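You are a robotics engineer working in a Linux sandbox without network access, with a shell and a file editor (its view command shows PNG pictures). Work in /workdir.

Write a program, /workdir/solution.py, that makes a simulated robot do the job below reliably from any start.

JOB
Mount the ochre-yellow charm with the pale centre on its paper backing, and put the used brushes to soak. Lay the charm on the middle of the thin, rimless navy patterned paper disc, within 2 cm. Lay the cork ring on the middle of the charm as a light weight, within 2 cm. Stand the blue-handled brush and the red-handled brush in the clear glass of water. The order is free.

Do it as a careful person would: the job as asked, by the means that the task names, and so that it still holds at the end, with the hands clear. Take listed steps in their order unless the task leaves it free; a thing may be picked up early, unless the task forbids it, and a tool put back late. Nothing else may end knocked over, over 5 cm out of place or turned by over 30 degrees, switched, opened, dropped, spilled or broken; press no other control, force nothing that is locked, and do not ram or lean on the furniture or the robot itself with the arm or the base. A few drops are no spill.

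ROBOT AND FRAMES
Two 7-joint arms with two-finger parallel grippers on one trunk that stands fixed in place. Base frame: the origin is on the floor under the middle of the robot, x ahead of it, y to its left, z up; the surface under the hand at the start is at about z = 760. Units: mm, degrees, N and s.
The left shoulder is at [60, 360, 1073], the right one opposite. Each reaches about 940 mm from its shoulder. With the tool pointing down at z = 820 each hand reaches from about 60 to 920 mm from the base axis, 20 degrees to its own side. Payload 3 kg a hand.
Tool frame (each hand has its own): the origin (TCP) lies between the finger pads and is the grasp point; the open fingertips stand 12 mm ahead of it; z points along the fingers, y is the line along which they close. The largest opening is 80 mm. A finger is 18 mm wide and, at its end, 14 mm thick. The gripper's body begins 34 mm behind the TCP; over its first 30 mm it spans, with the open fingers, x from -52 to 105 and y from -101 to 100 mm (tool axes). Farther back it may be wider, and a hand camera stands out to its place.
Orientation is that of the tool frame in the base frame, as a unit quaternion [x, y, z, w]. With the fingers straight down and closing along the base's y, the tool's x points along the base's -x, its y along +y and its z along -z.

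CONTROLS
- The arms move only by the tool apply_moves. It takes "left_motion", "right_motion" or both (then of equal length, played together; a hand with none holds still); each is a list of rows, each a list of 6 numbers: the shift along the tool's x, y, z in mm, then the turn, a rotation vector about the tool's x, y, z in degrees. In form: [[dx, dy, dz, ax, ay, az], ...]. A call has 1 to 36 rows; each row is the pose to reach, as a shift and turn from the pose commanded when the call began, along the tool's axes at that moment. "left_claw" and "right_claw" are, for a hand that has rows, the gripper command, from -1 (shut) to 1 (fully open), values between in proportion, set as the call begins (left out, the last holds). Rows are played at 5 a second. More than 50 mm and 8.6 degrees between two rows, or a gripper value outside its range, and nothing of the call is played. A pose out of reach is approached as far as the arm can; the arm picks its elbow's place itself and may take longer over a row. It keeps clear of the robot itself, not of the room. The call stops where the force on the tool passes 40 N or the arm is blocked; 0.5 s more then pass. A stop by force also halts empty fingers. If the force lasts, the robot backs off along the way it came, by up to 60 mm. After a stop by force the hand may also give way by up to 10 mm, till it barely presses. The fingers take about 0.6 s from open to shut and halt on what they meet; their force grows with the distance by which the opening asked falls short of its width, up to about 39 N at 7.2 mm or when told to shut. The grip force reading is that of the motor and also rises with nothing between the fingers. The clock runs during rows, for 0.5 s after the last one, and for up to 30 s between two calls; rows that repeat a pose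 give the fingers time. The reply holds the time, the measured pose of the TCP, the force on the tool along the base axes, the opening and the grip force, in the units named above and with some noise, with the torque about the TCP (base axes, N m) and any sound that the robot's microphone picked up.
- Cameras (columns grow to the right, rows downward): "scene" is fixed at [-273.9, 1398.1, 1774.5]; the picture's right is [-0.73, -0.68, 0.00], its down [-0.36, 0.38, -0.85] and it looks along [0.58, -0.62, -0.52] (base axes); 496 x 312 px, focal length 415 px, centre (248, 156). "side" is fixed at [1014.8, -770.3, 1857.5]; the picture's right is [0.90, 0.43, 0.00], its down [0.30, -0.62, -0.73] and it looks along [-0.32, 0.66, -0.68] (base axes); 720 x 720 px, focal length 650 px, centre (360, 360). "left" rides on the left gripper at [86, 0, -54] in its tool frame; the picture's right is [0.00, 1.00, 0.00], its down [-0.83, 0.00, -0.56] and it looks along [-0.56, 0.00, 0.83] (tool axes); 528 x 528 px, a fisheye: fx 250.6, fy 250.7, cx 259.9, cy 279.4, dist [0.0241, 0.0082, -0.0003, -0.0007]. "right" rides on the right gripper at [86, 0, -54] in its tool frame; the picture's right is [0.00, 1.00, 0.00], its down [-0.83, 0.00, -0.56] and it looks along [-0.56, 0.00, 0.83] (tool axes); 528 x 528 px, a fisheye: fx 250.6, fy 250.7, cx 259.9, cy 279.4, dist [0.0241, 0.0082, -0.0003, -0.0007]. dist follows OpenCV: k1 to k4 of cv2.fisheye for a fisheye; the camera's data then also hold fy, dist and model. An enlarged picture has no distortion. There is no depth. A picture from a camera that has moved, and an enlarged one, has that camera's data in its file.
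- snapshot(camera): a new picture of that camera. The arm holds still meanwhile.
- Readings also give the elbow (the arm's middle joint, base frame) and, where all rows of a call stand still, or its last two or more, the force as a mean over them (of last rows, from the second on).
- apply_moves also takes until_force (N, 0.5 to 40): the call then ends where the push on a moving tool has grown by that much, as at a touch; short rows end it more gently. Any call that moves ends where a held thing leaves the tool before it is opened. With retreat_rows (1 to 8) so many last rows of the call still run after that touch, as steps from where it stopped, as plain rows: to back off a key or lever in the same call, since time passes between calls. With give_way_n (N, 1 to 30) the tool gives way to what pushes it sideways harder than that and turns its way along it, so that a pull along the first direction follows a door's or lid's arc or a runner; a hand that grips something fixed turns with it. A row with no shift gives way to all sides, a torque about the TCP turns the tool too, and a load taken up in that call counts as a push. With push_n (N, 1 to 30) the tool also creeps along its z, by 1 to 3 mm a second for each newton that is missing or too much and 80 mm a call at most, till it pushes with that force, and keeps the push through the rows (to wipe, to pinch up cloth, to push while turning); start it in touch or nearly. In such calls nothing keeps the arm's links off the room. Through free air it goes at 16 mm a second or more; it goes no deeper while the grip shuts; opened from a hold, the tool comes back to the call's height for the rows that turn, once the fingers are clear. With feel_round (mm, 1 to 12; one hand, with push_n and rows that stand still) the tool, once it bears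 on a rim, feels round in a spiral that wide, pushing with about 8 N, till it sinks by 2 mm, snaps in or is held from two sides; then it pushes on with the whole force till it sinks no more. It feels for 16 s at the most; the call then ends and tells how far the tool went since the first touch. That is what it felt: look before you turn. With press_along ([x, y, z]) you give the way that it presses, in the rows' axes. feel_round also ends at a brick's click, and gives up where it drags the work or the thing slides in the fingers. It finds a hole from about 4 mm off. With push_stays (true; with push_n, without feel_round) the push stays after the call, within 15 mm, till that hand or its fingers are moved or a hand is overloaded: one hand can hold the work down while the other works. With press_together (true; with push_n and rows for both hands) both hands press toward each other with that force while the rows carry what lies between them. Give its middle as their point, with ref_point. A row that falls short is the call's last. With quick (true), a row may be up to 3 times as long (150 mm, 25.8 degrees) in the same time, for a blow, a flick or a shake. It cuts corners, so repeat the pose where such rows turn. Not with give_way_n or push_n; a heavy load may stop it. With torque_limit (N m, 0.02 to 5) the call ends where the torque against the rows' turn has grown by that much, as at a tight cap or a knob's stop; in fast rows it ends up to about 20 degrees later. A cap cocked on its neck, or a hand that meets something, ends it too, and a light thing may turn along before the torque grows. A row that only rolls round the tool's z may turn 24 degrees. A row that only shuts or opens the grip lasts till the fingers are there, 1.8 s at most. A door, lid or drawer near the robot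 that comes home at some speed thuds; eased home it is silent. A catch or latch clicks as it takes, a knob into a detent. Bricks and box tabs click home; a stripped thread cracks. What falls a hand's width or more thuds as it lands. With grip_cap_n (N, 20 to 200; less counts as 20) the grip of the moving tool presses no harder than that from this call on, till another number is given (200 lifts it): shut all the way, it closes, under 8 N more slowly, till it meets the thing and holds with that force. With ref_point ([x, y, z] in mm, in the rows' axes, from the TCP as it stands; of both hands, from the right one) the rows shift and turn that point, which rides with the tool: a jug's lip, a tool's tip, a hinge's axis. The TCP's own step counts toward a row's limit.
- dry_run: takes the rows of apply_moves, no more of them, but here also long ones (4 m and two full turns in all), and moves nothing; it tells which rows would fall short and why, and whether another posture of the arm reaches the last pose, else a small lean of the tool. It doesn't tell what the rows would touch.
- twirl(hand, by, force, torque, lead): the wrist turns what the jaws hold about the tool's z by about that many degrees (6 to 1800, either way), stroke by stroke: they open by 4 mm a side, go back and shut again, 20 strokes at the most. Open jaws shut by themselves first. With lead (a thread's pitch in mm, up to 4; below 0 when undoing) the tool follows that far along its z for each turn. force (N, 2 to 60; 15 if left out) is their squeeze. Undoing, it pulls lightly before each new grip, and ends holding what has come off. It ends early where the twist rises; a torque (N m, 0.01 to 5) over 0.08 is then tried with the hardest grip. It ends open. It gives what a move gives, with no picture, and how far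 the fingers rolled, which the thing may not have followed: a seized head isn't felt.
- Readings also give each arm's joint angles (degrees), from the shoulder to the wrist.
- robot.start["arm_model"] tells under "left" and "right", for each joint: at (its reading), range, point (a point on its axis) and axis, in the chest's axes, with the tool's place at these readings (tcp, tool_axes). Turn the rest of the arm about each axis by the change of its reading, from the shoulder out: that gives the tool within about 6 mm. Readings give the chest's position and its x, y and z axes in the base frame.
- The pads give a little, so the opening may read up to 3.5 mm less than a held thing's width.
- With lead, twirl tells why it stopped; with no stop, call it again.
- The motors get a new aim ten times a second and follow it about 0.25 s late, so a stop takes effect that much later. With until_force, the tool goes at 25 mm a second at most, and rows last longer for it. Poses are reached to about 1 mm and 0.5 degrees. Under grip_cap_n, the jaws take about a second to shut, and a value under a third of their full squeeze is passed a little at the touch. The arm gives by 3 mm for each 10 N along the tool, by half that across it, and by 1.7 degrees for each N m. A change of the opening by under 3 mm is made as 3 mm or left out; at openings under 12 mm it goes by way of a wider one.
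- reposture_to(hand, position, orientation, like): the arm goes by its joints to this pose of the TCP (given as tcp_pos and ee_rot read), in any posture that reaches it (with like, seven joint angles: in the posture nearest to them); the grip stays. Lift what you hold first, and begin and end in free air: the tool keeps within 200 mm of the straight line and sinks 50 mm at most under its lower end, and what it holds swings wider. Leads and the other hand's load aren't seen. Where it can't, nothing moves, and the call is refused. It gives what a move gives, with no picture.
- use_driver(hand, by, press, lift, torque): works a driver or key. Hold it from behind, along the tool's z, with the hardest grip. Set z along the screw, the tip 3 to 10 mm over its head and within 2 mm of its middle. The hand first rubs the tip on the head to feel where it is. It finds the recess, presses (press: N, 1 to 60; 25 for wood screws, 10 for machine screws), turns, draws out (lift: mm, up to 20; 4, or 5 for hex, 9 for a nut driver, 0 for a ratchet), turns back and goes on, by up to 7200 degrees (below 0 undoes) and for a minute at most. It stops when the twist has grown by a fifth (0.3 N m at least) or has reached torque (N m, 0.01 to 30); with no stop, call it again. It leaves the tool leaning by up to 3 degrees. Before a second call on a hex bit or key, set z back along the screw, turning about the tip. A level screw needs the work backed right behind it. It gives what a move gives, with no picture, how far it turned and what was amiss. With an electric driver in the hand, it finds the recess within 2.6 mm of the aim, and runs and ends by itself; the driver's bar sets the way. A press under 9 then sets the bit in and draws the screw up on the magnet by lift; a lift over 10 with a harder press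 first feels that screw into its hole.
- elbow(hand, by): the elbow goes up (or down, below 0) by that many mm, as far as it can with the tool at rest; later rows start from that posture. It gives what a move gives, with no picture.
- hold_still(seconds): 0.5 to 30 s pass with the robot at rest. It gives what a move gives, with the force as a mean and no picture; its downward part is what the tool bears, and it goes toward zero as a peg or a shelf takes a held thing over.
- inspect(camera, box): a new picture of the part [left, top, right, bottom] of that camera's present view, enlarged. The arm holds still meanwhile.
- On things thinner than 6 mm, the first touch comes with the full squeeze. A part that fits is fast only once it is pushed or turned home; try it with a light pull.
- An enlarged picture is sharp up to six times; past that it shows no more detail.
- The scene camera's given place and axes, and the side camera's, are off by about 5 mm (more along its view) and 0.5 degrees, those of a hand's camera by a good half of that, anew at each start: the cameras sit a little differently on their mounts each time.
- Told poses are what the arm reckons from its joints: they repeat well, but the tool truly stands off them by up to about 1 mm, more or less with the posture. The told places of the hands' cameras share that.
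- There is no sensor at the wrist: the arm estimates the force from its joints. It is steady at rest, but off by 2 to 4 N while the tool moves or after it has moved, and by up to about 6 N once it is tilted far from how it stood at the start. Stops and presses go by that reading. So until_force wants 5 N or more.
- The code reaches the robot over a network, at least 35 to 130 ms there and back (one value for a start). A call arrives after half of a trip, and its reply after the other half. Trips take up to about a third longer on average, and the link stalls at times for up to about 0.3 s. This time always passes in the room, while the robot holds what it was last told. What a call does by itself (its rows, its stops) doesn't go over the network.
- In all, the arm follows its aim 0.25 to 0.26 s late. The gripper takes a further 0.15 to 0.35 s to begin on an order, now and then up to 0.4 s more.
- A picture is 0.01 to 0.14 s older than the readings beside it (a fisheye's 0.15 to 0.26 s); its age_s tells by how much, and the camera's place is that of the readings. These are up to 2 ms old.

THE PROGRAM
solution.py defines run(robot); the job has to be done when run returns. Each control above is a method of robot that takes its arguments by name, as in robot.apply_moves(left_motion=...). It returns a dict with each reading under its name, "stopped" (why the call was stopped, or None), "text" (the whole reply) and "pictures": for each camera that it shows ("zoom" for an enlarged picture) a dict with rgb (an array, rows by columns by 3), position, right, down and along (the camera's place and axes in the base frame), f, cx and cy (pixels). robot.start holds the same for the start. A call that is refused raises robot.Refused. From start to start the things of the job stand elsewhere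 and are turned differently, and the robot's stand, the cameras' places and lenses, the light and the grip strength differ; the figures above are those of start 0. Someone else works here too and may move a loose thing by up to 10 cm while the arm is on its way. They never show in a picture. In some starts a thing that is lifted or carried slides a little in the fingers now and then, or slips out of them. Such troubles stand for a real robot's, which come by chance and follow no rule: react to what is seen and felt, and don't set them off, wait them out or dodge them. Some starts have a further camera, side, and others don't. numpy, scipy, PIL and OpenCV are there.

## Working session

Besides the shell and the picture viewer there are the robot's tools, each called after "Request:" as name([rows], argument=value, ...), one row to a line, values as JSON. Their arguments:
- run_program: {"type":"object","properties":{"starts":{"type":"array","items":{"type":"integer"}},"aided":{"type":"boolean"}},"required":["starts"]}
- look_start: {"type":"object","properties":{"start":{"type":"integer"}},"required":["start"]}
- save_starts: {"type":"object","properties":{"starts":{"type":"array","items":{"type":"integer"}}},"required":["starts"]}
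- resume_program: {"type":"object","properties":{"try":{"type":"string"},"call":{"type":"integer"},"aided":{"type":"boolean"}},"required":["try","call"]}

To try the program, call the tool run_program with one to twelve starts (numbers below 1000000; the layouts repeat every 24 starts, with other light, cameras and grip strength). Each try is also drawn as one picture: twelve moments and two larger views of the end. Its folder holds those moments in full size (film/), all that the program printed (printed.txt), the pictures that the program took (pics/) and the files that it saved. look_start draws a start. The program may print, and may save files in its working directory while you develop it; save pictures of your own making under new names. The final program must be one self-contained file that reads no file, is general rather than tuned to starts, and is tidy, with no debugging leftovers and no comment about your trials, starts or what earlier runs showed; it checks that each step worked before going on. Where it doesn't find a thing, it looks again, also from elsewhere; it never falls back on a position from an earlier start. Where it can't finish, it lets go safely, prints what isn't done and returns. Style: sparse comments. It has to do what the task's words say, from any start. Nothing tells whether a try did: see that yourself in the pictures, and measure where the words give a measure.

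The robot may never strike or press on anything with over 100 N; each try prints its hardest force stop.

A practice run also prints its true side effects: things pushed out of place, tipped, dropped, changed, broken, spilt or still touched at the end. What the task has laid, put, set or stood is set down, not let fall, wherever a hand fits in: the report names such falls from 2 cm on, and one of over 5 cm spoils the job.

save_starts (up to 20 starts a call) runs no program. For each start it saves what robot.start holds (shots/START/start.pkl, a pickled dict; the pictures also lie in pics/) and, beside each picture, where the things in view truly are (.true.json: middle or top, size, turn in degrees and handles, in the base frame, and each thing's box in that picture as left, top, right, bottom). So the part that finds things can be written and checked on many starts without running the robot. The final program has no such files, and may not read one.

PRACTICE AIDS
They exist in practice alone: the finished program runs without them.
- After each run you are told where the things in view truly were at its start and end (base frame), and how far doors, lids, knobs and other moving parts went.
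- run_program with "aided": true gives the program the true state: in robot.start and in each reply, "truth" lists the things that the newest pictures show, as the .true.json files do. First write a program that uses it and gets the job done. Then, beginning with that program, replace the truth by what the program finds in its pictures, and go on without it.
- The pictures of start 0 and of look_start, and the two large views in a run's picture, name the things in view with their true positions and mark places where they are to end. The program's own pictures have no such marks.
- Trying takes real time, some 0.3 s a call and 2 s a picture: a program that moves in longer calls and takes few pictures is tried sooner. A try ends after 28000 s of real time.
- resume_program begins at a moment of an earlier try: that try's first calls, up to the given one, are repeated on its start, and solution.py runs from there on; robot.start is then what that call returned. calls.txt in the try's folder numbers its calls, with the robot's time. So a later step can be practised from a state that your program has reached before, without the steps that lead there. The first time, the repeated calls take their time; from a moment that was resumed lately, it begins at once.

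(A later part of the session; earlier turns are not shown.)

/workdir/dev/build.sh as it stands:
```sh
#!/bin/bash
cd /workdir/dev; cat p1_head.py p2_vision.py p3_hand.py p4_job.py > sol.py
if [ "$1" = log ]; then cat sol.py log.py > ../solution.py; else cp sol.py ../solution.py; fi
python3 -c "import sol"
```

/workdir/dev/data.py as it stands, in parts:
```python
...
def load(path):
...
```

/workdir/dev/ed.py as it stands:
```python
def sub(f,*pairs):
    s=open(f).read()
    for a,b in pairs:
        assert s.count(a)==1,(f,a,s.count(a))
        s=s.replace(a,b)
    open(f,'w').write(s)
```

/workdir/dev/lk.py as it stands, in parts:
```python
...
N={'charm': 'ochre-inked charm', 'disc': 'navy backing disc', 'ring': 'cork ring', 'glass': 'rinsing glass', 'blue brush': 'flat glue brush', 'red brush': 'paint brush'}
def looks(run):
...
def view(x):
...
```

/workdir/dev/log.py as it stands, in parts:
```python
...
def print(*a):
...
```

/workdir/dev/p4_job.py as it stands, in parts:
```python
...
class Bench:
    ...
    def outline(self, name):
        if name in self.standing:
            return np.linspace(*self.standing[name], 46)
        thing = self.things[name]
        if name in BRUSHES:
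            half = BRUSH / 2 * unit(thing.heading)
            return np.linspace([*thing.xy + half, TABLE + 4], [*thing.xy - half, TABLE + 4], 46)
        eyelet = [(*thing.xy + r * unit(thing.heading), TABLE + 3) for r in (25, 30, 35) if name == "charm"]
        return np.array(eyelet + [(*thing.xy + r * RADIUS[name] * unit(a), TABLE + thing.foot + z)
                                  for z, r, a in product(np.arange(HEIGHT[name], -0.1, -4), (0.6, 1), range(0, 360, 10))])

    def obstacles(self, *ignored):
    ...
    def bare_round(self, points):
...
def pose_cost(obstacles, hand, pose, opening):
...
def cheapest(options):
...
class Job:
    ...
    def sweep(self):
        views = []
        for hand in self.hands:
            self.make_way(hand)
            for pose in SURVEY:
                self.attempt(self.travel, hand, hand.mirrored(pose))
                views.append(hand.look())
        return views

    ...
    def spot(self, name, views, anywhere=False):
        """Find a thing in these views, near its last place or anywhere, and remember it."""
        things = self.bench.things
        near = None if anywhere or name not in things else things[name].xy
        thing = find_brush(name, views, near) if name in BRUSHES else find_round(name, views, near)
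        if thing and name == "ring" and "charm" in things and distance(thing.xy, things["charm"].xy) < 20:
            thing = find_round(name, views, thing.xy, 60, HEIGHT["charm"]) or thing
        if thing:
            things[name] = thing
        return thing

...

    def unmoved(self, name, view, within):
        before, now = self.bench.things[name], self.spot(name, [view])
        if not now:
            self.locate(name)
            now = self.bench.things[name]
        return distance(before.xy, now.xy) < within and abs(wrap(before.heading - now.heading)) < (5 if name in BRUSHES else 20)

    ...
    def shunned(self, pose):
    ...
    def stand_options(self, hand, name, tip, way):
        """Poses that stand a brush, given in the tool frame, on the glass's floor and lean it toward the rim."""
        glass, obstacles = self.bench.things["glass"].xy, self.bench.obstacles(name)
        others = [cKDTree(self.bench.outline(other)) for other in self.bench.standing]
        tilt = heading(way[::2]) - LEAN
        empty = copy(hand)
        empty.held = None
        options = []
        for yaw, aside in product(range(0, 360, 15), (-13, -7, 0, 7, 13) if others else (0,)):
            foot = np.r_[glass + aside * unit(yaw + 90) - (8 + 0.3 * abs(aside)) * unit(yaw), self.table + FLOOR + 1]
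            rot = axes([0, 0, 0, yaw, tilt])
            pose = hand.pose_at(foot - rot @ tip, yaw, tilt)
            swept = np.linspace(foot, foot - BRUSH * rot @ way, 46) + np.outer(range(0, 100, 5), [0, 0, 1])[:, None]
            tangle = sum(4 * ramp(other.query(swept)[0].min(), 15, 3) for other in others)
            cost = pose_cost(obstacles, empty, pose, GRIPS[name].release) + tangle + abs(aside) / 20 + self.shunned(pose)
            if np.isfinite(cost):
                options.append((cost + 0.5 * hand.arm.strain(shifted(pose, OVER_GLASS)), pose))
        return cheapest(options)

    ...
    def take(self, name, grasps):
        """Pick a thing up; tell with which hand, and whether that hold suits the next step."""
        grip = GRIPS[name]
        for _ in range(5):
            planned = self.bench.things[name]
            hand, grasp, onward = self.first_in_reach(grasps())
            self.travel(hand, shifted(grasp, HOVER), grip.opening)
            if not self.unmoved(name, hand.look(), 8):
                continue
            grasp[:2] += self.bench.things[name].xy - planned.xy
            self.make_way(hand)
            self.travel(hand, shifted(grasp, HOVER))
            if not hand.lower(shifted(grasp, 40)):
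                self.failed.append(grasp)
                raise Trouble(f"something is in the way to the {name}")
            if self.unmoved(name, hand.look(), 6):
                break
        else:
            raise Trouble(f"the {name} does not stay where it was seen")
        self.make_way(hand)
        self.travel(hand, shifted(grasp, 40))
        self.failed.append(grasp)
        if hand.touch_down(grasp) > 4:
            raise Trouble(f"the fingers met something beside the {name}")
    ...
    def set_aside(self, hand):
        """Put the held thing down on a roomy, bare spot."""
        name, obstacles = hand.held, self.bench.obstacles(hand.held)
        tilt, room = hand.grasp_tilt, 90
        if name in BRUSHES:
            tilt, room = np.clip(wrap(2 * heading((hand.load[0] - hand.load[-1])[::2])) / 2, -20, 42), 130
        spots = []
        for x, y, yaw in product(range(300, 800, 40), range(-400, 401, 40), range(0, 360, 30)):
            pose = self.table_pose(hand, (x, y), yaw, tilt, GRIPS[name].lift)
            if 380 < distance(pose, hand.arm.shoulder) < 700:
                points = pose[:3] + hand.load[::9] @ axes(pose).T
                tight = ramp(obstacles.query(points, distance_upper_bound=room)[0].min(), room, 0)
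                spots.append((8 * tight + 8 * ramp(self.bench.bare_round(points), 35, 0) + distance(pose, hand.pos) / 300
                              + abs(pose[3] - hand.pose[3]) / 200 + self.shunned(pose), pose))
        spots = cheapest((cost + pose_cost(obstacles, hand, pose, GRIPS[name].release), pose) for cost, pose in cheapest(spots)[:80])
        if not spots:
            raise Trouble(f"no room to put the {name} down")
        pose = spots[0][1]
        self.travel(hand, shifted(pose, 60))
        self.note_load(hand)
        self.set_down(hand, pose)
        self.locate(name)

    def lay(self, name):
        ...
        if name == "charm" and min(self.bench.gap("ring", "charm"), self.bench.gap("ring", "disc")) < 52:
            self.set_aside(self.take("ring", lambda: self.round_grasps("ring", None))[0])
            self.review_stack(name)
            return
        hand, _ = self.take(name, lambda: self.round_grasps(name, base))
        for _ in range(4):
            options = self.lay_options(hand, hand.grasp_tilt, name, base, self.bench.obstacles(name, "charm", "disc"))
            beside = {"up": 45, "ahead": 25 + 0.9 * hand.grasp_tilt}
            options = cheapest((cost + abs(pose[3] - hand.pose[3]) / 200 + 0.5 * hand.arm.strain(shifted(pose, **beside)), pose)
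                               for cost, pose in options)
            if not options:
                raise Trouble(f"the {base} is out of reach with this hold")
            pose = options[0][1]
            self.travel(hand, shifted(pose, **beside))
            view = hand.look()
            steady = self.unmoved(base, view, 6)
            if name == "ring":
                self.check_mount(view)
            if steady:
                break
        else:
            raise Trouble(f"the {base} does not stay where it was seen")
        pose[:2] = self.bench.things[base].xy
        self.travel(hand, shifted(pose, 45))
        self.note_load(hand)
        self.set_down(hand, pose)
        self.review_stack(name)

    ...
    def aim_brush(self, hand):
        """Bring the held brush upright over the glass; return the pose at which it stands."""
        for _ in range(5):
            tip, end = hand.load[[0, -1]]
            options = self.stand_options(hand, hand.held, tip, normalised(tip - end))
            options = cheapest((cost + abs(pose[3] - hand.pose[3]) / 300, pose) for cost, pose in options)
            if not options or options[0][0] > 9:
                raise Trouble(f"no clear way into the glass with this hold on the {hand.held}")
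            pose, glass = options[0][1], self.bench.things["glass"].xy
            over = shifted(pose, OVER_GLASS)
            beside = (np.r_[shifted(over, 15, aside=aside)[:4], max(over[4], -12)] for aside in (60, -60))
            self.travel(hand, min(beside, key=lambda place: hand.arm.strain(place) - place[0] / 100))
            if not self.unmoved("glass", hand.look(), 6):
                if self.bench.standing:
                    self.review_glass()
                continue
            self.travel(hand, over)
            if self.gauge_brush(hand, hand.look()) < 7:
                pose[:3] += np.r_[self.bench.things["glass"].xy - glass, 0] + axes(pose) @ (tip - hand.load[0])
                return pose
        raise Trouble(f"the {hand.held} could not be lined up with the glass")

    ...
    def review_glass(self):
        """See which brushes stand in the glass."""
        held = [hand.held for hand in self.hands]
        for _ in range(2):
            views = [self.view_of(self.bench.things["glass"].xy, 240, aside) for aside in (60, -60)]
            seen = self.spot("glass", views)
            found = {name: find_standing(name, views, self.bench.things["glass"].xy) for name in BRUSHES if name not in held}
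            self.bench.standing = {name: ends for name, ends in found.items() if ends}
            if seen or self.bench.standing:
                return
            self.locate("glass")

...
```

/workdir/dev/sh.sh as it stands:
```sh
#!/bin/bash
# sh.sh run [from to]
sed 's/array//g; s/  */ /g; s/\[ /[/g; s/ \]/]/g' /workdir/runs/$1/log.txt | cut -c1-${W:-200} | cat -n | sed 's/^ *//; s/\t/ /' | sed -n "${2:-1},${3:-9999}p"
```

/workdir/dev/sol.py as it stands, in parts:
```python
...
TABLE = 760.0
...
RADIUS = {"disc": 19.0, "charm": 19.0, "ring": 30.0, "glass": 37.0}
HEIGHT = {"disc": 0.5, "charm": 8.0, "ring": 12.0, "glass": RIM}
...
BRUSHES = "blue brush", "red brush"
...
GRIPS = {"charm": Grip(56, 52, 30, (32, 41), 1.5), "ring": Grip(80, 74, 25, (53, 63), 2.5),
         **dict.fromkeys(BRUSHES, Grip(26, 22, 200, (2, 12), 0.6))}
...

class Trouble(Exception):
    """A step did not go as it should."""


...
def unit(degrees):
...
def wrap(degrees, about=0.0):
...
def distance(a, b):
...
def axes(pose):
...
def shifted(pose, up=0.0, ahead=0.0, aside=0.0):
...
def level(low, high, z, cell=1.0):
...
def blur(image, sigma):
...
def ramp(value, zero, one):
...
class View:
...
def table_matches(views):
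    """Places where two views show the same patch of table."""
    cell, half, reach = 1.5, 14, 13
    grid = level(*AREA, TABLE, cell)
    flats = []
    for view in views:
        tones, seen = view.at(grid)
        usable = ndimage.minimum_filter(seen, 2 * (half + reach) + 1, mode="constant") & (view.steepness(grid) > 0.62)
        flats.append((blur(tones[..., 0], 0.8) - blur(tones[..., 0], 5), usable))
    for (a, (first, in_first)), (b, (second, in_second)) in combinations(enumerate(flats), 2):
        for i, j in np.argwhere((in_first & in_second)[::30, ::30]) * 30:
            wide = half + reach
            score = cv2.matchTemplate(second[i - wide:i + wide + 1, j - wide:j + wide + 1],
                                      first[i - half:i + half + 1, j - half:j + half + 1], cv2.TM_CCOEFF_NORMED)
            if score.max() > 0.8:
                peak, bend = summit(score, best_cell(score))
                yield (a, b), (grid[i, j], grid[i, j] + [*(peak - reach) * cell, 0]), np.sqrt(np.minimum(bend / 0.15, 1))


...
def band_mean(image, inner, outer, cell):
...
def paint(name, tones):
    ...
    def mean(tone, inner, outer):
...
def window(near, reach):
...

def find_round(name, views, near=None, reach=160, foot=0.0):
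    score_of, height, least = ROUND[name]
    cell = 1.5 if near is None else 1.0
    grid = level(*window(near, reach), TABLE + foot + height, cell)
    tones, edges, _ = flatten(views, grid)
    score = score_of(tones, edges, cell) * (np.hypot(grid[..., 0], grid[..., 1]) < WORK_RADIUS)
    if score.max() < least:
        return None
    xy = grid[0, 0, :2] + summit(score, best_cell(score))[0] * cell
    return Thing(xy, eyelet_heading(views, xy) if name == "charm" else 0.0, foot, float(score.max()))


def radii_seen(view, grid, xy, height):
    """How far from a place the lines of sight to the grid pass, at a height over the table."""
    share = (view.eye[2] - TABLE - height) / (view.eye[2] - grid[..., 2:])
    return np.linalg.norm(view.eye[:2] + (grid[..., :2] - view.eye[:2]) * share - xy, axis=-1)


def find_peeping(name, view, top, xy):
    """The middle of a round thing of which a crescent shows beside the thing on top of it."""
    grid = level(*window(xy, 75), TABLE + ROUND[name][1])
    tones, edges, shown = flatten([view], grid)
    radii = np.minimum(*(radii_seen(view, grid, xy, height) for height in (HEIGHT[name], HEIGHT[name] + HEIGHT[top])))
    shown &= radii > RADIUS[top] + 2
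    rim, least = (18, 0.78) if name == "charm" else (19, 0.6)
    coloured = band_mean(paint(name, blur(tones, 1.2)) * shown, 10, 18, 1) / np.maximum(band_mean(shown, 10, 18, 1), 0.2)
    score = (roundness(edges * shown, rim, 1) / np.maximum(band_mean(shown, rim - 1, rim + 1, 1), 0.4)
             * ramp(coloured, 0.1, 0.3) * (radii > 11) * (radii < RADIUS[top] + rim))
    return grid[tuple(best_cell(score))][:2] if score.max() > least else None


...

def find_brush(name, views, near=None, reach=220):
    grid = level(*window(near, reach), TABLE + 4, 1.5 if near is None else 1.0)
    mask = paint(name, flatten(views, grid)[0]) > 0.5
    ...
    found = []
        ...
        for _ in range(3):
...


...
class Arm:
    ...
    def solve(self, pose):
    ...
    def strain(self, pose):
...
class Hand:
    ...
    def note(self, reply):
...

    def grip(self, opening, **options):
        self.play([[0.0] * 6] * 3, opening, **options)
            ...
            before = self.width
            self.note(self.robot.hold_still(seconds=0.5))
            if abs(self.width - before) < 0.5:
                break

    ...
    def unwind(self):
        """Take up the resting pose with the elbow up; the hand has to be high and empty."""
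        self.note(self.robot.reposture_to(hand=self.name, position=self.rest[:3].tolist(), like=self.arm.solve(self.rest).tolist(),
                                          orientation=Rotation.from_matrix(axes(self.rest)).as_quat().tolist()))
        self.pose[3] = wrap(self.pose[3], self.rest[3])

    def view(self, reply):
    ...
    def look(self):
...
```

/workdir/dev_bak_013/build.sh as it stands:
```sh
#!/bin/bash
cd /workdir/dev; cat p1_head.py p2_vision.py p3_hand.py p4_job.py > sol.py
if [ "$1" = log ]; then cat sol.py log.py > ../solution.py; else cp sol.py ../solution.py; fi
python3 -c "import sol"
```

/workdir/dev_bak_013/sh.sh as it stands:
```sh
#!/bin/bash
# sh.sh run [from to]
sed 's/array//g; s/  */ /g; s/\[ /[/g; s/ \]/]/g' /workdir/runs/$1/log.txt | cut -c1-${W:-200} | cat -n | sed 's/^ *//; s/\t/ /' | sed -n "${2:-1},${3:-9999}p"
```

```bash
cd /workdir/dev; ./build.sh log; W=140 ./sh.sh 015_start31 | grep -vE '^[0-9]+  [0-9]+ (left|right)|look [0-9]+ $' | sed -n 2,85p
```

```text
29 plan left [873.3 196.6 773. -180. 15.] [821. 103.8 775. -180. 15.]
33  spot charm (([872.3, 195.2]), 189, 0.0, 0.93) true [865.0, 193.0, 764.0] yaw 101.0 tilt 0
37  spot charm (([871.9, 195.]), 189, 0.0, 0.92) true [865.0, 193.0, 764.0] yaw 101.0 tilt 0
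40  touch None 0.6
42  grip 0 36.3
45 !! 59 ['heard: thud', 'stopped in row 4 (left hand): the held thing left the tool; the commanded pose is now the measured one']
47 lay: stopped in row 4 (left hand): the held thing left the tool; the commanded pose is now the measured one
49 recover: the charm slipped out of the fingers
50  grip 52 52.1
53  spot charm None true [864.0, 81.0, 764.0] yaw 168.0 tilt 3
56  spot charm None true [864.0, 81.0, 764.0] yaw 168.0 tilt 3
59  spot charm None true [864.0, 81.0, 764.0] yaw 168.0 tilt 3
85  spot charm (([865.4, 90.4]), 258, 0.0, 0.89) true [864.0, 81.0, 764.0] yaw 168.0 tilt 3
87 plan left [865.4 90.4 773.3 110. 40.] [821. 103.8 775.3 90. 40.]
91  spot charm (([864.2, 90.7]), 258, 0.0, 0.95) true [864.0, 81.0, 764.0] yaw 168.0 tilt 3
95  spot charm (([863.7, 91.]), 258, 0.0, 0.94) true [864.0, 81.0, 764.0] yaw 168.0 tilt 3
98  touch None 0.0
100  grip 0 36.6
103  look 31 charm true [817.0, 156.0, 810.0] yaw 149.0 tilt 2
104  spot disc (([820.7, 103.8]), 0, 0.0, 0.91) true [822.0, 102.0, 761.0] yaw -14.0 tilt 0
106 offset charm 26
110  touch charm -1.0
111  grip 52 51.5
115  spot disc (([817. , 103.4]), 0, 0.0, 0.55) true [818.0, 101.0, 761.0] yaw -15.0 tilt 0
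116  spot charm (([819.9, 129.4]), 234, 0.0, 0.91) true [816.0, 121.0, 764.0] yaw 149.0 tilt 0
117  dry left hand would fall short: row 3, 4, 5, 6, 7, 8, 9, 10, 11, 12 (row 3: the arm is stretched; short by 2.0 mm and 5.0 degrees; another 
118  dry left hand would fall short: row 3, 4, 5, 6, 7, 8, 9, 10, 11, 12 (row 3: the arm is stretched; short by 3.0 mm and 7.0 degrees; another 
119 plan left [819.9 129.4 773. 60. -15.] [817. 103.4 775. -20. -15.]
122  spot charm (([820.2, 129.5]), 234, 0.0, 0.91) true [816.0, 121.0, 764.0] yaw 149.0 tilt 0
125  spot charm (([820.2, 129.9]), 234, 0.0, 0.9) true [816.0, 121.0, 764.0] yaw 149.0 tilt 0
128  touch None 0.9
130  grip 0 36.6
135  look 35 charm true [819.0, 103.0, 809.0] yaw 69.0 tilt 0
136  spot disc (([818.2, 102.5]), 0, 0.0, 0.48) true [818.0, 101.0, 761.0] yaw -15.0 tilt 0
140  touch charm 0.2
141  grip 52 51.5
147  spot disc None true [818.0, 102.0, 760.0] yaw -15.0 tilt 0
148  spot charm (([816.9, 103.3]), 159, 0.0, 0.96) true [810.0, 106.0, 765.0] yaw 69.0 tilt 0
149 plan left [466.3 433.3 773. -10. 15.] [816.9 103.3 783.5 -180. 15.]
154  spot ring (([466.9, 433.4]), 0, 0.0, 0.92) true [467.0, 432.0, 766.0] yaw -164.0 tilt 0
157  spot ring None true [487.0, 377.0, 766.0] yaw -164.0 tilt 0
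160  spot ring (([486.2, 378.7]), 0, 0.0, 0.91) true [487.0, 377.0, 766.0] yaw -164.0 tilt 0
161 plan left [486.2 378.7 773. -20. 15.] [816.9 103.3 783.5 -180. 15.]
165  spot ring (([486.4, 378.8]), 0, 0.0, 0.91) true [487.0, 377.0, 766.0] yaw -164.0 tilt 0
168  spot ring (([486.5, 378.9]), 0, 0.0, 0.9) true [487.0, 377.0, 766.0] yaw -164.0 tilt 0
171  touch None 0.5
173  grip 0 58.4
178  look 42 ring true [778.0, 104.0, 813.0] yaw 34.0 tilt 1
179  spot charm (([816.9, 103.3]), 270, 0.0, 0.94) true [810.0, 106.0, 765.0] yaw 69.0 tilt 0
180  spot disc None true [818.0, 102.0, 760.0] yaw -15.0 tilt 0
181  look 43 ring true [778.0, 104.0, 813.0] yaw 34.0 tilt 1
182  spot charm (([816.9, 103.3]), 153, 0.0, 0.94) true [810.0, 106.0, 765.0] yaw 69.0 tilt 0
183  spot disc None true [818.0, 102.0, 760.0] yaw -15.0 tilt 0
184  look 44 ring true [778.0, 104.0, 813.0] yaw 34.0 tilt 1
185  spot charm (([816.9, 103.3]), 153, 0.0, 0.94) true [810.0, 106.0, 765.0] yaw 69.0 tilt 0
186  spot disc None true [818.0, 102.0, 760.0] yaw -15.0 tilt 0
190 offset ring 24
191 !! 214 ['stopped in row 4 (left hand): the held thing left the tool; the commanded pose is now the measured one']
193 lay: the ring slipped out of the fingers
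194  grip 74 74.2
197  spot ring (([799.4, 109.8]), 0, 0.0, 0.83) true [801.0, 108.0, 772.0] yaw 29.0 tilt 12
198 plan left [799.4 109.8 773. -20. -15.] [826.2 81.2 783.5 -30. -15.]
202  spot ring (([808.3, 107.1]), 0, 0.0, 0.63) true [801.0, 108.0, 772.0] yaw 29.0 tilt 12
203 plan left [808.3 107.1 773. -20. -15.] [826.2 81.2 783.5 -30. -15.]
206  spot ring (([807.7, 107.3]), 0, 0.0, 0.63) true [801.0, 108.0, 772.0] yaw 29.0 tilt 12
209  spot ring (([799.5, 110.2]), 0, 0.0, 0.52) true [801.0, 108.0, 772.0] yaw 29.0 tilt 12
210 plan left [799.5 110.2 773. -20. -15.] [826.2 81.2 783.5 -30. -15.]
213  spot ring (([808.1, 106.9]), 0, 0.0, 0.64) true [801.0, 108.0, 772.0] yaw 29.0 tilt 12
214 plan left [808.1 106.9 773. -20. -15.] [826.2 81.2 783.5 -30. -15.]
217  spot ring (([807.5, 107.3]), 0, 0.0, 0.65) true [801.0, 108.0, 772.0] yaw 29.0 tilt 12
220  spot ring (([800.2, 109.9]), 0, 0.0, 0.53) true [801.0, 108.0, 772.0] yaw 29.0 tilt 12
221 plan left [800.2 109.9 773. -20. -15.] [826.2 81.2 783.5 -30. -15.]
224  spot ring (([808.3, 107.2]), 0, 0.0, 0.64) true [801.0, 108.0, 772.0] yaw 29.0 tilt 12
225 lay: the ring does not stay where it was seen
226 plan left [808.3 107.2 773. -20. -15.] [826.2 81.2 783.5 -30. -15.]
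229  spot ring (([807.7, 107.]), 0, 0.0, 0.65) true [801.0, 108.0, 772.0] yaw 29.0 tilt 12
232  spot ring (([800. , 110.4]), 0, 0.0, 0.52) true [801.0, 108.0, 772.0] yaw 29.0 tilt 12
233 plan left [800. 110.4 773. -20. -15.] [826.2 81.2 783.5 -30. -15.]
236  spot ring (([807.9, 107.2]), 0, 0.0, 0.65) true [801.0, 108.0, 772.0] yaw 29.0 tilt 12
237 plan left [807.9 107.2 773. -20. -15.] [826.2 81.2 783.5 -30. -15.]
240  spot ring (([807.5, 107.3]), 0, 0.0, 0.66) true [801.0, 108.0, 772.0] yaw 29.0 tilt 12
243  spot ring (([799.4, 110.1]), 0, 0.0, 0.51) true [801.0, 108.0, 772.0] yaw 29.0 tilt 12
244 plan left [799.4 110.1 773. -20. -15.] [826.2 81.2 783.5 -30. -15.]
247  spot ring (([808. , 107.3]), 0, 0.0, 0.64) true [801.0, 108.0, 772.0] yaw 29.0 tilt 12
```

```bash
cd /workdir/dev; for s in 25 26 27 30 31 33; do echo == $s; W=150 ./sh.sh 015_start$s | grep -E "gauge|touch (red|blue)|soak|offset.*brush|!!" | cut -c1-90; done
```

```text
== 25
323  gauge 0.2 [109.4 0. 50.5] 20.1 err [-0. 1.9 1.1] -0.8
330  gauge 1.5 [108. 0. 50.] 20.1 err [0.1 0.1 3.3] 0.3
331 offset blue brush 38
334 !! 330 ['stopped in row 9 (right hand): the held thing left the tool; the commanded po
336 soak: the blue brush slipped out of the fingers
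362  gauge 0.4 [98.6 -0. 70.1] 30.4 err [-1.1 1. 0.5] -133.7
368  gauge 1.0 [99.5 -0. 70.6] 30.4 err [0.3 -0.4 2.9] -36.9
372  touch blue brush 1.7
401  gauge 0.7 [87.7 -0. 63.] 30.1 err [0.3 -1.3 1.4] -1.0
417  gauge 0.5 [87.3 -0. 62.8] 30.1 err [-0.5 0.2 2.4] 0.9
418 offset red brush 75
422  touch red brush -4.4
438  gauge 1.0 [88.2 -0. 63.3] 30.1 err [-0.2 0.5 3.3] 0.9
442  touch red brush 0.2
== 26
101 !! 112 ['heard: thud', 'stopped in row 14 (left hand): the held thing left the tool; t
350  touch blue brush 1.0
371  gauge 0.6 [98.6 -0. 68.3] 29.9 err [0.1 0.9 1.7] -1.0
377  gauge 1.0 [99.4 -0. 68.8] 29.9 err [0.8 -0.5 1.9] -0.0
378 offset blue brush 38
382  touch blue brush 76.7
392  gauge 11.7 [103.8 0.3 58.] 24.2 err [0.4 -0.5 2.1] -0.4
398  gauge 0.7 [104.5 0.3 58.3] 24.2 err [0.9 -1.3 2.3] -1.2
402  touch blue brush 0.9
427  gauge 0.1 [87.2 -0. 82.6] 38.1 err [-0. 0.2 0.6] -0.9
436  gauge 3.0 [89.5 -0. 84.4] 38.1 err [-0.6 0.2 1.9] 0.3
437 offset red brush 75
441  touch red brush -6.2
457  gauge 1.0 [90.3 0. 85.1] 38.1 err [0.5 -0.1 2.6] 0.3
461  touch red brush -1.5
== 27
336  touch blue brush -0.9
357  gauge 0.8 [97.7 0. 69.8] 30.3 err [0.4 -1.1 0.3] 0.5
364  gauge 2.0 [99.4 0. 70.8] 30.3 err [-0.8 -0.3 1.4] 0.1
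365 offset blue brush 38
369  touch blue brush 76.8
379  gauge 12.5 [104.2 -0.3 59.3] 24.1 err [0.2 -0.1 2.2] -0.8
385  gauge 0.2 [104.1 -0.3 59.2] 24.1 err [0.5 0.2 2.5] -0.9
389  touch blue brush 1.7
413  gauge 3.3 [111.1 0. 75.5] 29.8 err [-0.2 0.5 0.3] -2.4
420  gauge 0.5 [110.7 0. 75.3] 29.8 err [0.1 -0.3 0.5] 0.0
421 offset red brush 75
425  touch red brush -6.8
441  gauge 3.0 [113.3 -0. 76.7] 29.8 err [0.6 -0.8 0.3] 0.8
445  touch red brush -0.9
== 30
353  gauge 0.4 [98.8 -0. 68.9] 30.1 err [-1.1 -0.3 0.5] 0.0
360  gauge 0.5 [98.3 0. 68.7] 30.1 err [-0.2 -0.9 2.3] 0.2
361 offset blue brush 38
365  touch blue brush -12.1
375  gauge 55.2 [113.2 0.9 15.5] 2.2 err [-0. -0.5 3.2] -1.7
381  gauge 13.0 [110.1 0.8 28.1] 8.8 err [-1.4 0.5 3.4] 4.6
387  gauge 0.3 [110.4 0.8 28.2] 8.8 err [-1.9 0.9 3.1] 4.1
391  touch blue brush -1.6
416  gauge 2.0 [109. -0. 51.6] 20.3 err [-1.3 -1.9 1.2] -0.7
432  gauge 0.5 [108.5 -0. 51.4] 20.3 err [-0.1 0. 2.1] 1.1
433 offset red brush 75
437  touch red brush -6.0
453  gauge 0.0 [108.5 -0. 51.4] 20.3 err [-0.2 0.3 1.8] 1.0
457  touch red brush -0.9
== 31
45 !! 59 ['heard: thud', 'stopped in row 4 (left hand): the held thing left the tool; the 
191 !! 214 ['stopped in row 4 (left hand): the held thing left the tool; the commanded pos
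410  gauge 26.5 [83.7 0. 90.9] 43.2 err [-0.5 0.3 -1.2] 2.3
417  gauge 0.6 [83.3 0. 90.5] 43.2 err [0.6 0.4 -1.6] 2.7
418 offset blue brush 38
421 !! 438 ['stopped in row 17 (left hand): the held thing left the tool; the commanded po
423 soak: the blue brush slipped out of the fingers
452  touch blue brush 0.4
473  gauge 0.8 [97.5 0. 69.2] 30.3 err [-0.8 -0.4 -0.2] -45.6
480  gauge 1.0 [96.6 -0. 68.7] 30.3 err [-0.8 0.7 -0.1] -5.9
484  touch blue brush 0.8
509  gauge 0.2 [86.8 -0. 83.9] 38.4 err [-0.3 0.4 -0.3] 0.5
511 !! 531 ['heard: thud', 'stopped in row 6 (right hand): the held thing left the tool; t
513 soak: the red brush slipped out of the fingers
532  gauge 0.5 [86.8 -0. 83.1] 38.0 err [0.8 0.3 -0.7] -1.0
546 soak: no clear way into the glass with this hold on the red brush
551  touch red brush 1.8
574  gauge 0.1 [98. 0. 70.2] 30.2 err [-0. 0.5 -0.7] -1.0
581  gauge 1.0 [97.1 0. 69.7] 30.2 err [0.3 0.1 0.5] 0.7
582 offset red brush 75
586  touch red brush -6.5
602  gauge 0.5 [97.6 -0. 70.] 30.2 err [0. 0.2 0.2] 0.7
606  touch red brush -0.3
== 33
206 !! 219 ['stopped in row 8 (right hand): the held thing left the tool; the commanded po
349  gauge 2.4 [119.9 -0. 55.1] 20.2 err [-0.2 -0.2 0.7] -3.0
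350 !! 354 ['stopped in row 6 (right hand): the held thing left the tool; the commanded po
352 soak: the blue brush slipped out of the fingers
383  touch blue brush -1.2
405  gauge 25.3 [84.4 -0.2 90.] 42.8 err [-0.9 1. 0.2] -77.5
412  gauge 1.0 [85.1 -0.2 90.7] 42.8 err [-0.1 0.8 -0.2] -22.3
413 offset blue brush 38
419  touch blue brush 9.1
429  gauge 50.8 [109.5 0.2 46.1] 17.7 err [0.3 2.1 1.9] -47.1
435  gauge 0.6 [108.9 0.2 46.] 17.7 err [-0.6 1.6 2.] -22.3
439  touch blue brush 0.5
468  touch red brush -1.5
489  gauge 0.3 [99.2 0. 67.1] 29.6 err [0.6 1.7 1.3] -0.5
496  gauge 0.5 [98.8 0. 66.9] 29.6 err [-0.3 -0.4 1.5] 0.1
497 offset red brush 75
501  touch red brush -6.4
517  gauge 0.0 [98.8 -0. 66.9] 29.6 err [0.7 0.5 1.1] 0.8
521  touch red brush -0.5
```

```bash
cd /workdir/dev; W=170 ./sh.sh 015_start31 492 560 | grep -E "plan|standing|spot|soak|dry"; cat > t20.py <<'E'
from lk import *
import sys
from multiprocessing import Pool
def job(d):
    run=os.path.basename(d); D=looks(run); out=[]
    for i,x in enumerate(D):
        t=x['truth'].get(N['ring'])
        if x['held'] or i<12 or not t or distance(x['pose'],t['centre'])>120 or len(out)>16: continue
        v=view(x); c=np.array(t['centre']); f=[find_round('ring',[v],c,60,foot) for foot in (0.,4.,8.)]
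        out.append((run,i,x['pose'][2]-760,c[2]-766,[a.score if a else 0 for a in f],[distance(a.xy,c) if a else 99 for a in f]))
    return out
R=sum(Pool(4).map(job,sorted(glob.glob('../runs/01[1-5]_*'))),[])
for hl,hh in ((0,80),(80,130),(130,400)):
  for lo,hi in ((-2,2),(2,7),(7,12)):
    S=[r for r in R if hl<r[2]<=hh and lo<r[3]<=hi]
    if not S: continue
    sc=np.array([r[4] for r in S]); er=np.array([r[5] for r in S]); b=(sc-[0,.06,.06]).argmax(1); e=er[np.arange(len(S)),b]
    print((hl,hh),(lo,hi),len(S),'score',sc.mean(0),'err',np.median(er,0),'pick',np.bincount(b,minlength=3),np.percentile(e,[50,90,100]))
E
python3 t20.py
```

```text
492 standing {'blue brush': (([698. , 77.1, 768.]), ([609.4, 21.2, 914.4]))}
494 plan right [441. -7.3 773.3 95.1 38.] [701. 80.1 886.5 0. -30.]
498  spot red brush (([443.7, -38.3]), -85, 0.0, 1.0) true [444.0, -39.0, 764.0] yaw -85.0 tilt 0
501  spot red brush (([443.4, -38.7]), -85, 0.0, 1.0) true [444.0, -39.0, 764.0] yaw -85.0 tilt 0
513 soak: the red brush slipped out of the fingers
517  spot red brush (([431.1, -54.9]), -104, 0.0, 0.99) true [432.0, -55.0, 764.0] yaw -104.0 tilt 0
518 plan right [438.3 -25.7 773.3 76.1 38.] [701. 80.1 886.5 0. -30.]
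521  spot red brush (([431.3, -55.1]), -104, 0.0, 1.0) true [432.0, -55.0, 764.0] yaw -104.0 tilt 0
524  spot red brush (([431.1, -55.2]), -104, 0.0, 1.0) true [432.0, -55.0, 764.0] yaw -104.0 tilt 0
537  spot glass (([679.4, 66.4]), 0, 0.0, 0.77) true [675.0, 64.0, 803.0] yaw 32.0 tilt 0
544  spot glass (([675.2, 65.7]), 0, 0.0, 0.69) true [675.0, 64.0, 803.0] yaw 32.0 tilt 0
545 standing {'blue brush': (([695.2, 75.7, 768.]), ([638.6, 32.4, 933.3]))}
546 soak: no clear way into the glass with this hold on the red brush
557  spot red brush (([525. , -13.6]), 120, 0.0, 0.99) true [525.0, -13.0, 764.0] yaw 120.0 tilt 0
559 plan left [540. -39.6 773.5 -59.9 30.] [653.4 43.9 885.7 -135. -38.]
(0, 80) (-2, 2) 65 score [0.83 0.79 0.65] err [0.97 2.82 6.12] pick [65  0  0] [ 0.97  1.7  99.  ]
(0, 80) (2, 7) 32 score [0.56 0.65 0.7 ] err [3.35 1.27 2.75] pick [ 3  3 26] [3.07 5.34 6.9 ]
(0, 80) (7, 12) 10 score [0.35 0.46 0.52] err [12.38  5.41  1.18] pick [3 1 6] [ 1.18 99.   99.  ]
(80, 130) (-2, 2) 69 score [0.88 0.87 0.82] err [0.86 1.93 3.77] pick [69  0  0] [ 0.86  1.51 99.  ]
(80, 130) (2, 7) 63 score [0.78 0.81 0.81] err [2.13 1.4  1.5 ] pick [40  0 23] [2.19 4.02 6.29]
(80, 130) (7, 12) 69 score [0.74 0.81 0.83] err [1.57 1.37 1.  ] pick [10  0 59] [ 1.02  2.81 99.  ]
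(130, 400) (-2, 2) 20 score [0.9  0.89 0.87] err [0.85 1.29 1.99] pick [20  0  0] [0.85 1.92 1.95]
(130, 400) (2, 7) 2 score [0.85 0.86 0.85] err [1.87 1.48 1.57] pick [2 0 0] [1.87 2.33 2.45]
(130, 400) (7, 12) 47 score [0.7  0.71 0.71] err [2.42 1.48 1.06] pick [47  0  0] [ 2.42 99.   99.  ]
```

```bash
cd /workdir/dev; python3 - <<'E'
from ed import sub
sub('p2_vision.py',
('''def radii_seen(''','''def find_ring(views, near, charm):
    """The ring may lie on the table, on the charm or partly on it, which shows in how large it looks."""
    def merit(ring):
        on_charm = charm and distance(ring.xy, charm.xy) < 12
        return ring.score + 0.06 * (ring.foot == (HEIGHT["charm"] if on_charm else 0))

    found = (find_round("ring", views, near, foot) for foot in np.linspace(0, HEIGHT["charm"], 3))
    return max(filter(None, found), key=merit, default=None)


def radii_seen('''),
("def find_round(name, views, near=None, reach=160, foot=0.0):","def find_round(name, views, near=None, foot=0.0):"),
("level(*window(near, reach), TABLE + foot + height, cell)","level(*window(near, 160), TABLE + foot + height, cell)"),
("def find_brush(name, views, near=None, reach=220):","def find_brush(name, views, near=None):"),
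("level(*window(near, reach), TABLE + 4,","level(*window(near, 220), TABLE + 4,"),
("""                yield (a, b), (grid[i, j], grid[i, j] + [*(peak - reach) * cell, 0]), np.sqrt(np.minimum(bend / 0.15, 1))
""","""                places = grid[i, j], grid[i, j] + [*(peak - reach) * cell, 0]
                yield (a, b), places, np.sqrt(np.minimum(bend / 0.15, 1))
"""),
("""    coloured = band_mean(paint(name, blur(tones, 1.2)) * shown, 10, 18, 1) / np.maximum(band_mean(shown, 10, 18, 1), 0.2)
""","""    painted = paint(name, blur(tones, 1.2))
    coloured = band_mean(painted * shown, 10, 18, 1) / np.maximum(band_mean(shown, 10, 18, 1), 0.2)
"""))
s=open('p1_head.py').read()
i=s.index('BODY = '); j=s.index('\n\nclass Trouble')
s=s[:i]+'''PALM = (-21, -34), (0, -34), (21, -34), (-26, -56), (26, -56), (-31, -80), (31, -80), (-31, -105), (31, -105)
SPINE = (-37, -45), (-53, -45), (-53, -65), (-53, -84), (50, -80), (73, -62), (93, -50), (110, -64), (100, -86)
BODY = np.array([(x, y, z) for y in range(-102, 103, 12) for x, z in PALM]
                + [(x, y, z) for y in (-17, 0, 17) for x, z in SPINE]
                + [(48 * np.cos(a), 48 * np.sin(a), z) for a in np.arange(0, 6.2, 0.4) for z in (-115, -140, -165)])
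'''+s[j:]
open('p1_head.py','w').write(s)
sub('p3_hand.py',
("""        self.note(self.robot.reposture_to(hand=self.name, position=self.rest[:3].tolist(), like=self.arm.solve(self.rest).tolist(),
                                          orientation=Rotation.from_matrix(axes(self.rest)).as_quat().tolist()))
""","""        self.note(self.robot.reposture_to(hand=self.name, position=self.rest[:3].tolist(),
                                          orientation=Rotation.from_matrix(axes(self.rest)).as_quat().tolist(),
                                          like=self.arm.solve(self.rest).tolist()))
"""),
("""            self.note(self.robot.hold_still(seconds=0.5))
""","""            self.pause()
"""),
("""        self.note(self.robot.hold_still(seconds=0.5))
        return""","""        self.pause()
        return"""),
("""    def grip(self""","""    def pause(self, seconds=0.5):
        self.note(self.robot.hold_still(seconds=seconds))

    def grip(self"""))
sub('p4_job.py',
("""        thing = find_brush(name, views, near) if name in BRUSHES else find_round(name, views, near)
        if thing and name == "ring" and "charm" in things and distance(thing.xy, things["charm"].xy) < 20:
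            thing = find_round(name, views, thing.xy, 60, HEIGHT["charm"]) or thing
""","""        if name == "ring":
            thing = find_ring(views, near, things.get("charm"))
        else:
            thing = find_brush(name, views, near) if name in BRUSHES else find_round(name, views, near)
"""),
("""        return np.array(eyelet + [(*thing.xy + r * RADIUS[name] * unit(a), TABLE + thing.foot + z)
                                  for z, r, a in product(np.arange(HEIGHT[name], -0.1, -4), (0.6, 1), range(0, 360, 10))])
""","""        heights = TABLE + thing.foot + np.arange(HEIGHT[name], -0.1, -4)
        return np.array(eyelet + [(*thing.xy + r * RADIUS[name] * unit(a), z)
                                  for z, r, a in product(heights, (0.6, 1), range(0, 360, 10))])
"""),
("    def unmoved(self, name, view, within):","    def unmoved(self, name, view, within=6, turn=360):"),
("abs(wrap(before.heading - now.heading)) < (5 if name in BRUSHES else 20)","abs(wrap(before.heading - now.heading)) < turn"),
("""        grip = GRIPS[name]
        for _ in range(5):
""","""        grip, turn = GRIPS[name], 5 if name in BRUSHES else 20
        for slack in range(5):
"""),
("self.unmoved(name, hand.look(), 8)","self.unmoved(name, hand.look(), 8 + slack, turn)"),
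("self.unmoved(name, hand.look(), 6)","self.unmoved(name, hand.look(), 6 + slack, turn)"),
("self.unmoved(base, view, 6)","self.unmoved(base, view)"),
('self.unmoved("glass", hand.look(), 6)','self.unmoved("glass", hand.look())'),
("""            cost = pose_cost(obstacles, empty, pose, GRIPS[name].release) + tangle + abs(aside) / 20 + self.shunned(pose)
            if np.isfinite(cost):
                options.append((cost + 0.5 * hand""","""            cost = pose_cost(obstacles, empty, pose, GRIPS[name].release) + tangle + abs(aside) / 20
            if np.isfinite(cost):
                options.append((cost + self.shunned(pose) + 0.5 * hand"""),
("""                spots.append((8 * tight + 8 * ramp(self.bench.bare_round(points), 35, 0) + distance(pose, hand.pos) / 300
                              + abs(pose[3] - hand.pose[3]) / 200 + self.shunned(pose), pose))
        spots = cheapest((cost + pose_cost(obstacles, hand, pose, GRIPS[name].release), pose) for cost, pose in cheapest(spots)[:80])
""","""                covered = ramp(self.bench.bare_round(points), 35, 0)
                way = distance(pose, hand.pos) / 300 + abs(pose[3] - hand.pose[3]) / 200
                spots.append((8 * tight + 8 * covered + way + self.shunned(pose), pose))
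        spots = cheapest((cost + pose_cost(obstacles, hand, pose, GRIPS[name].release), pose)
                         for cost, pose in cheapest(spots)[:80])
"""),
("""            options = cheapest((cost + abs(pose[3] - hand.pose[3]) / 200 + 0.5 * hand.arm.strain(shifted(pose, **beside)), pose)
                               for cost, pose in options)
""","""            options = cheapest((c + abs(p[3] - hand.pose[3]) / 200 + 0.5 * hand.arm.strain(shifted(p, **beside)), p)
                               for c, p in options)
"""),
("""        held = [hand.held for hand in self.hands]
""","""        loose = [name for name in BRUSHES if all(hand.held != name for hand in self.hands)]
"""),
("for name in BRUSHES if name not in held}","for name in loose}"),
("""        for hand in self.hands:
            lost = hand""","""        for hand in self.hands:
            if hand.held:
                hand.pause(1.5)
            lost = hand"""))
E
./build.sh log; awk 'length>120{print FILENAME":"FNR": "$0}' p[1-4]_*.py; python3 -m pyflakes sol.py 2>&1 | head
cat > chk.py <<'E'
from lk import *
import sys
# end state from the last logged truth (aided runs)
for d in sorted(sum((glob.glob(f'../runs/{p}_*') for p in sys.argv[1:]),[])):
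    T=pickle.load(open(d+'/looks.pkl','rb'))[-1]['truth']; P={n:np.array(T[N[n]]['centre']) for n in N}
    print(os.path.basename(d),'charm',round(distance(P['charm'],P['disc'])),'ring',round(distance(P['ring'],P['charm'])),P['ring'][2],T[N['ring']]['tilt'],[(round(distance(P[b],P['glass'])),P[b][2]) for b in BRUSHES])
E
```

```text
python3.13: No module named pyflakes
```

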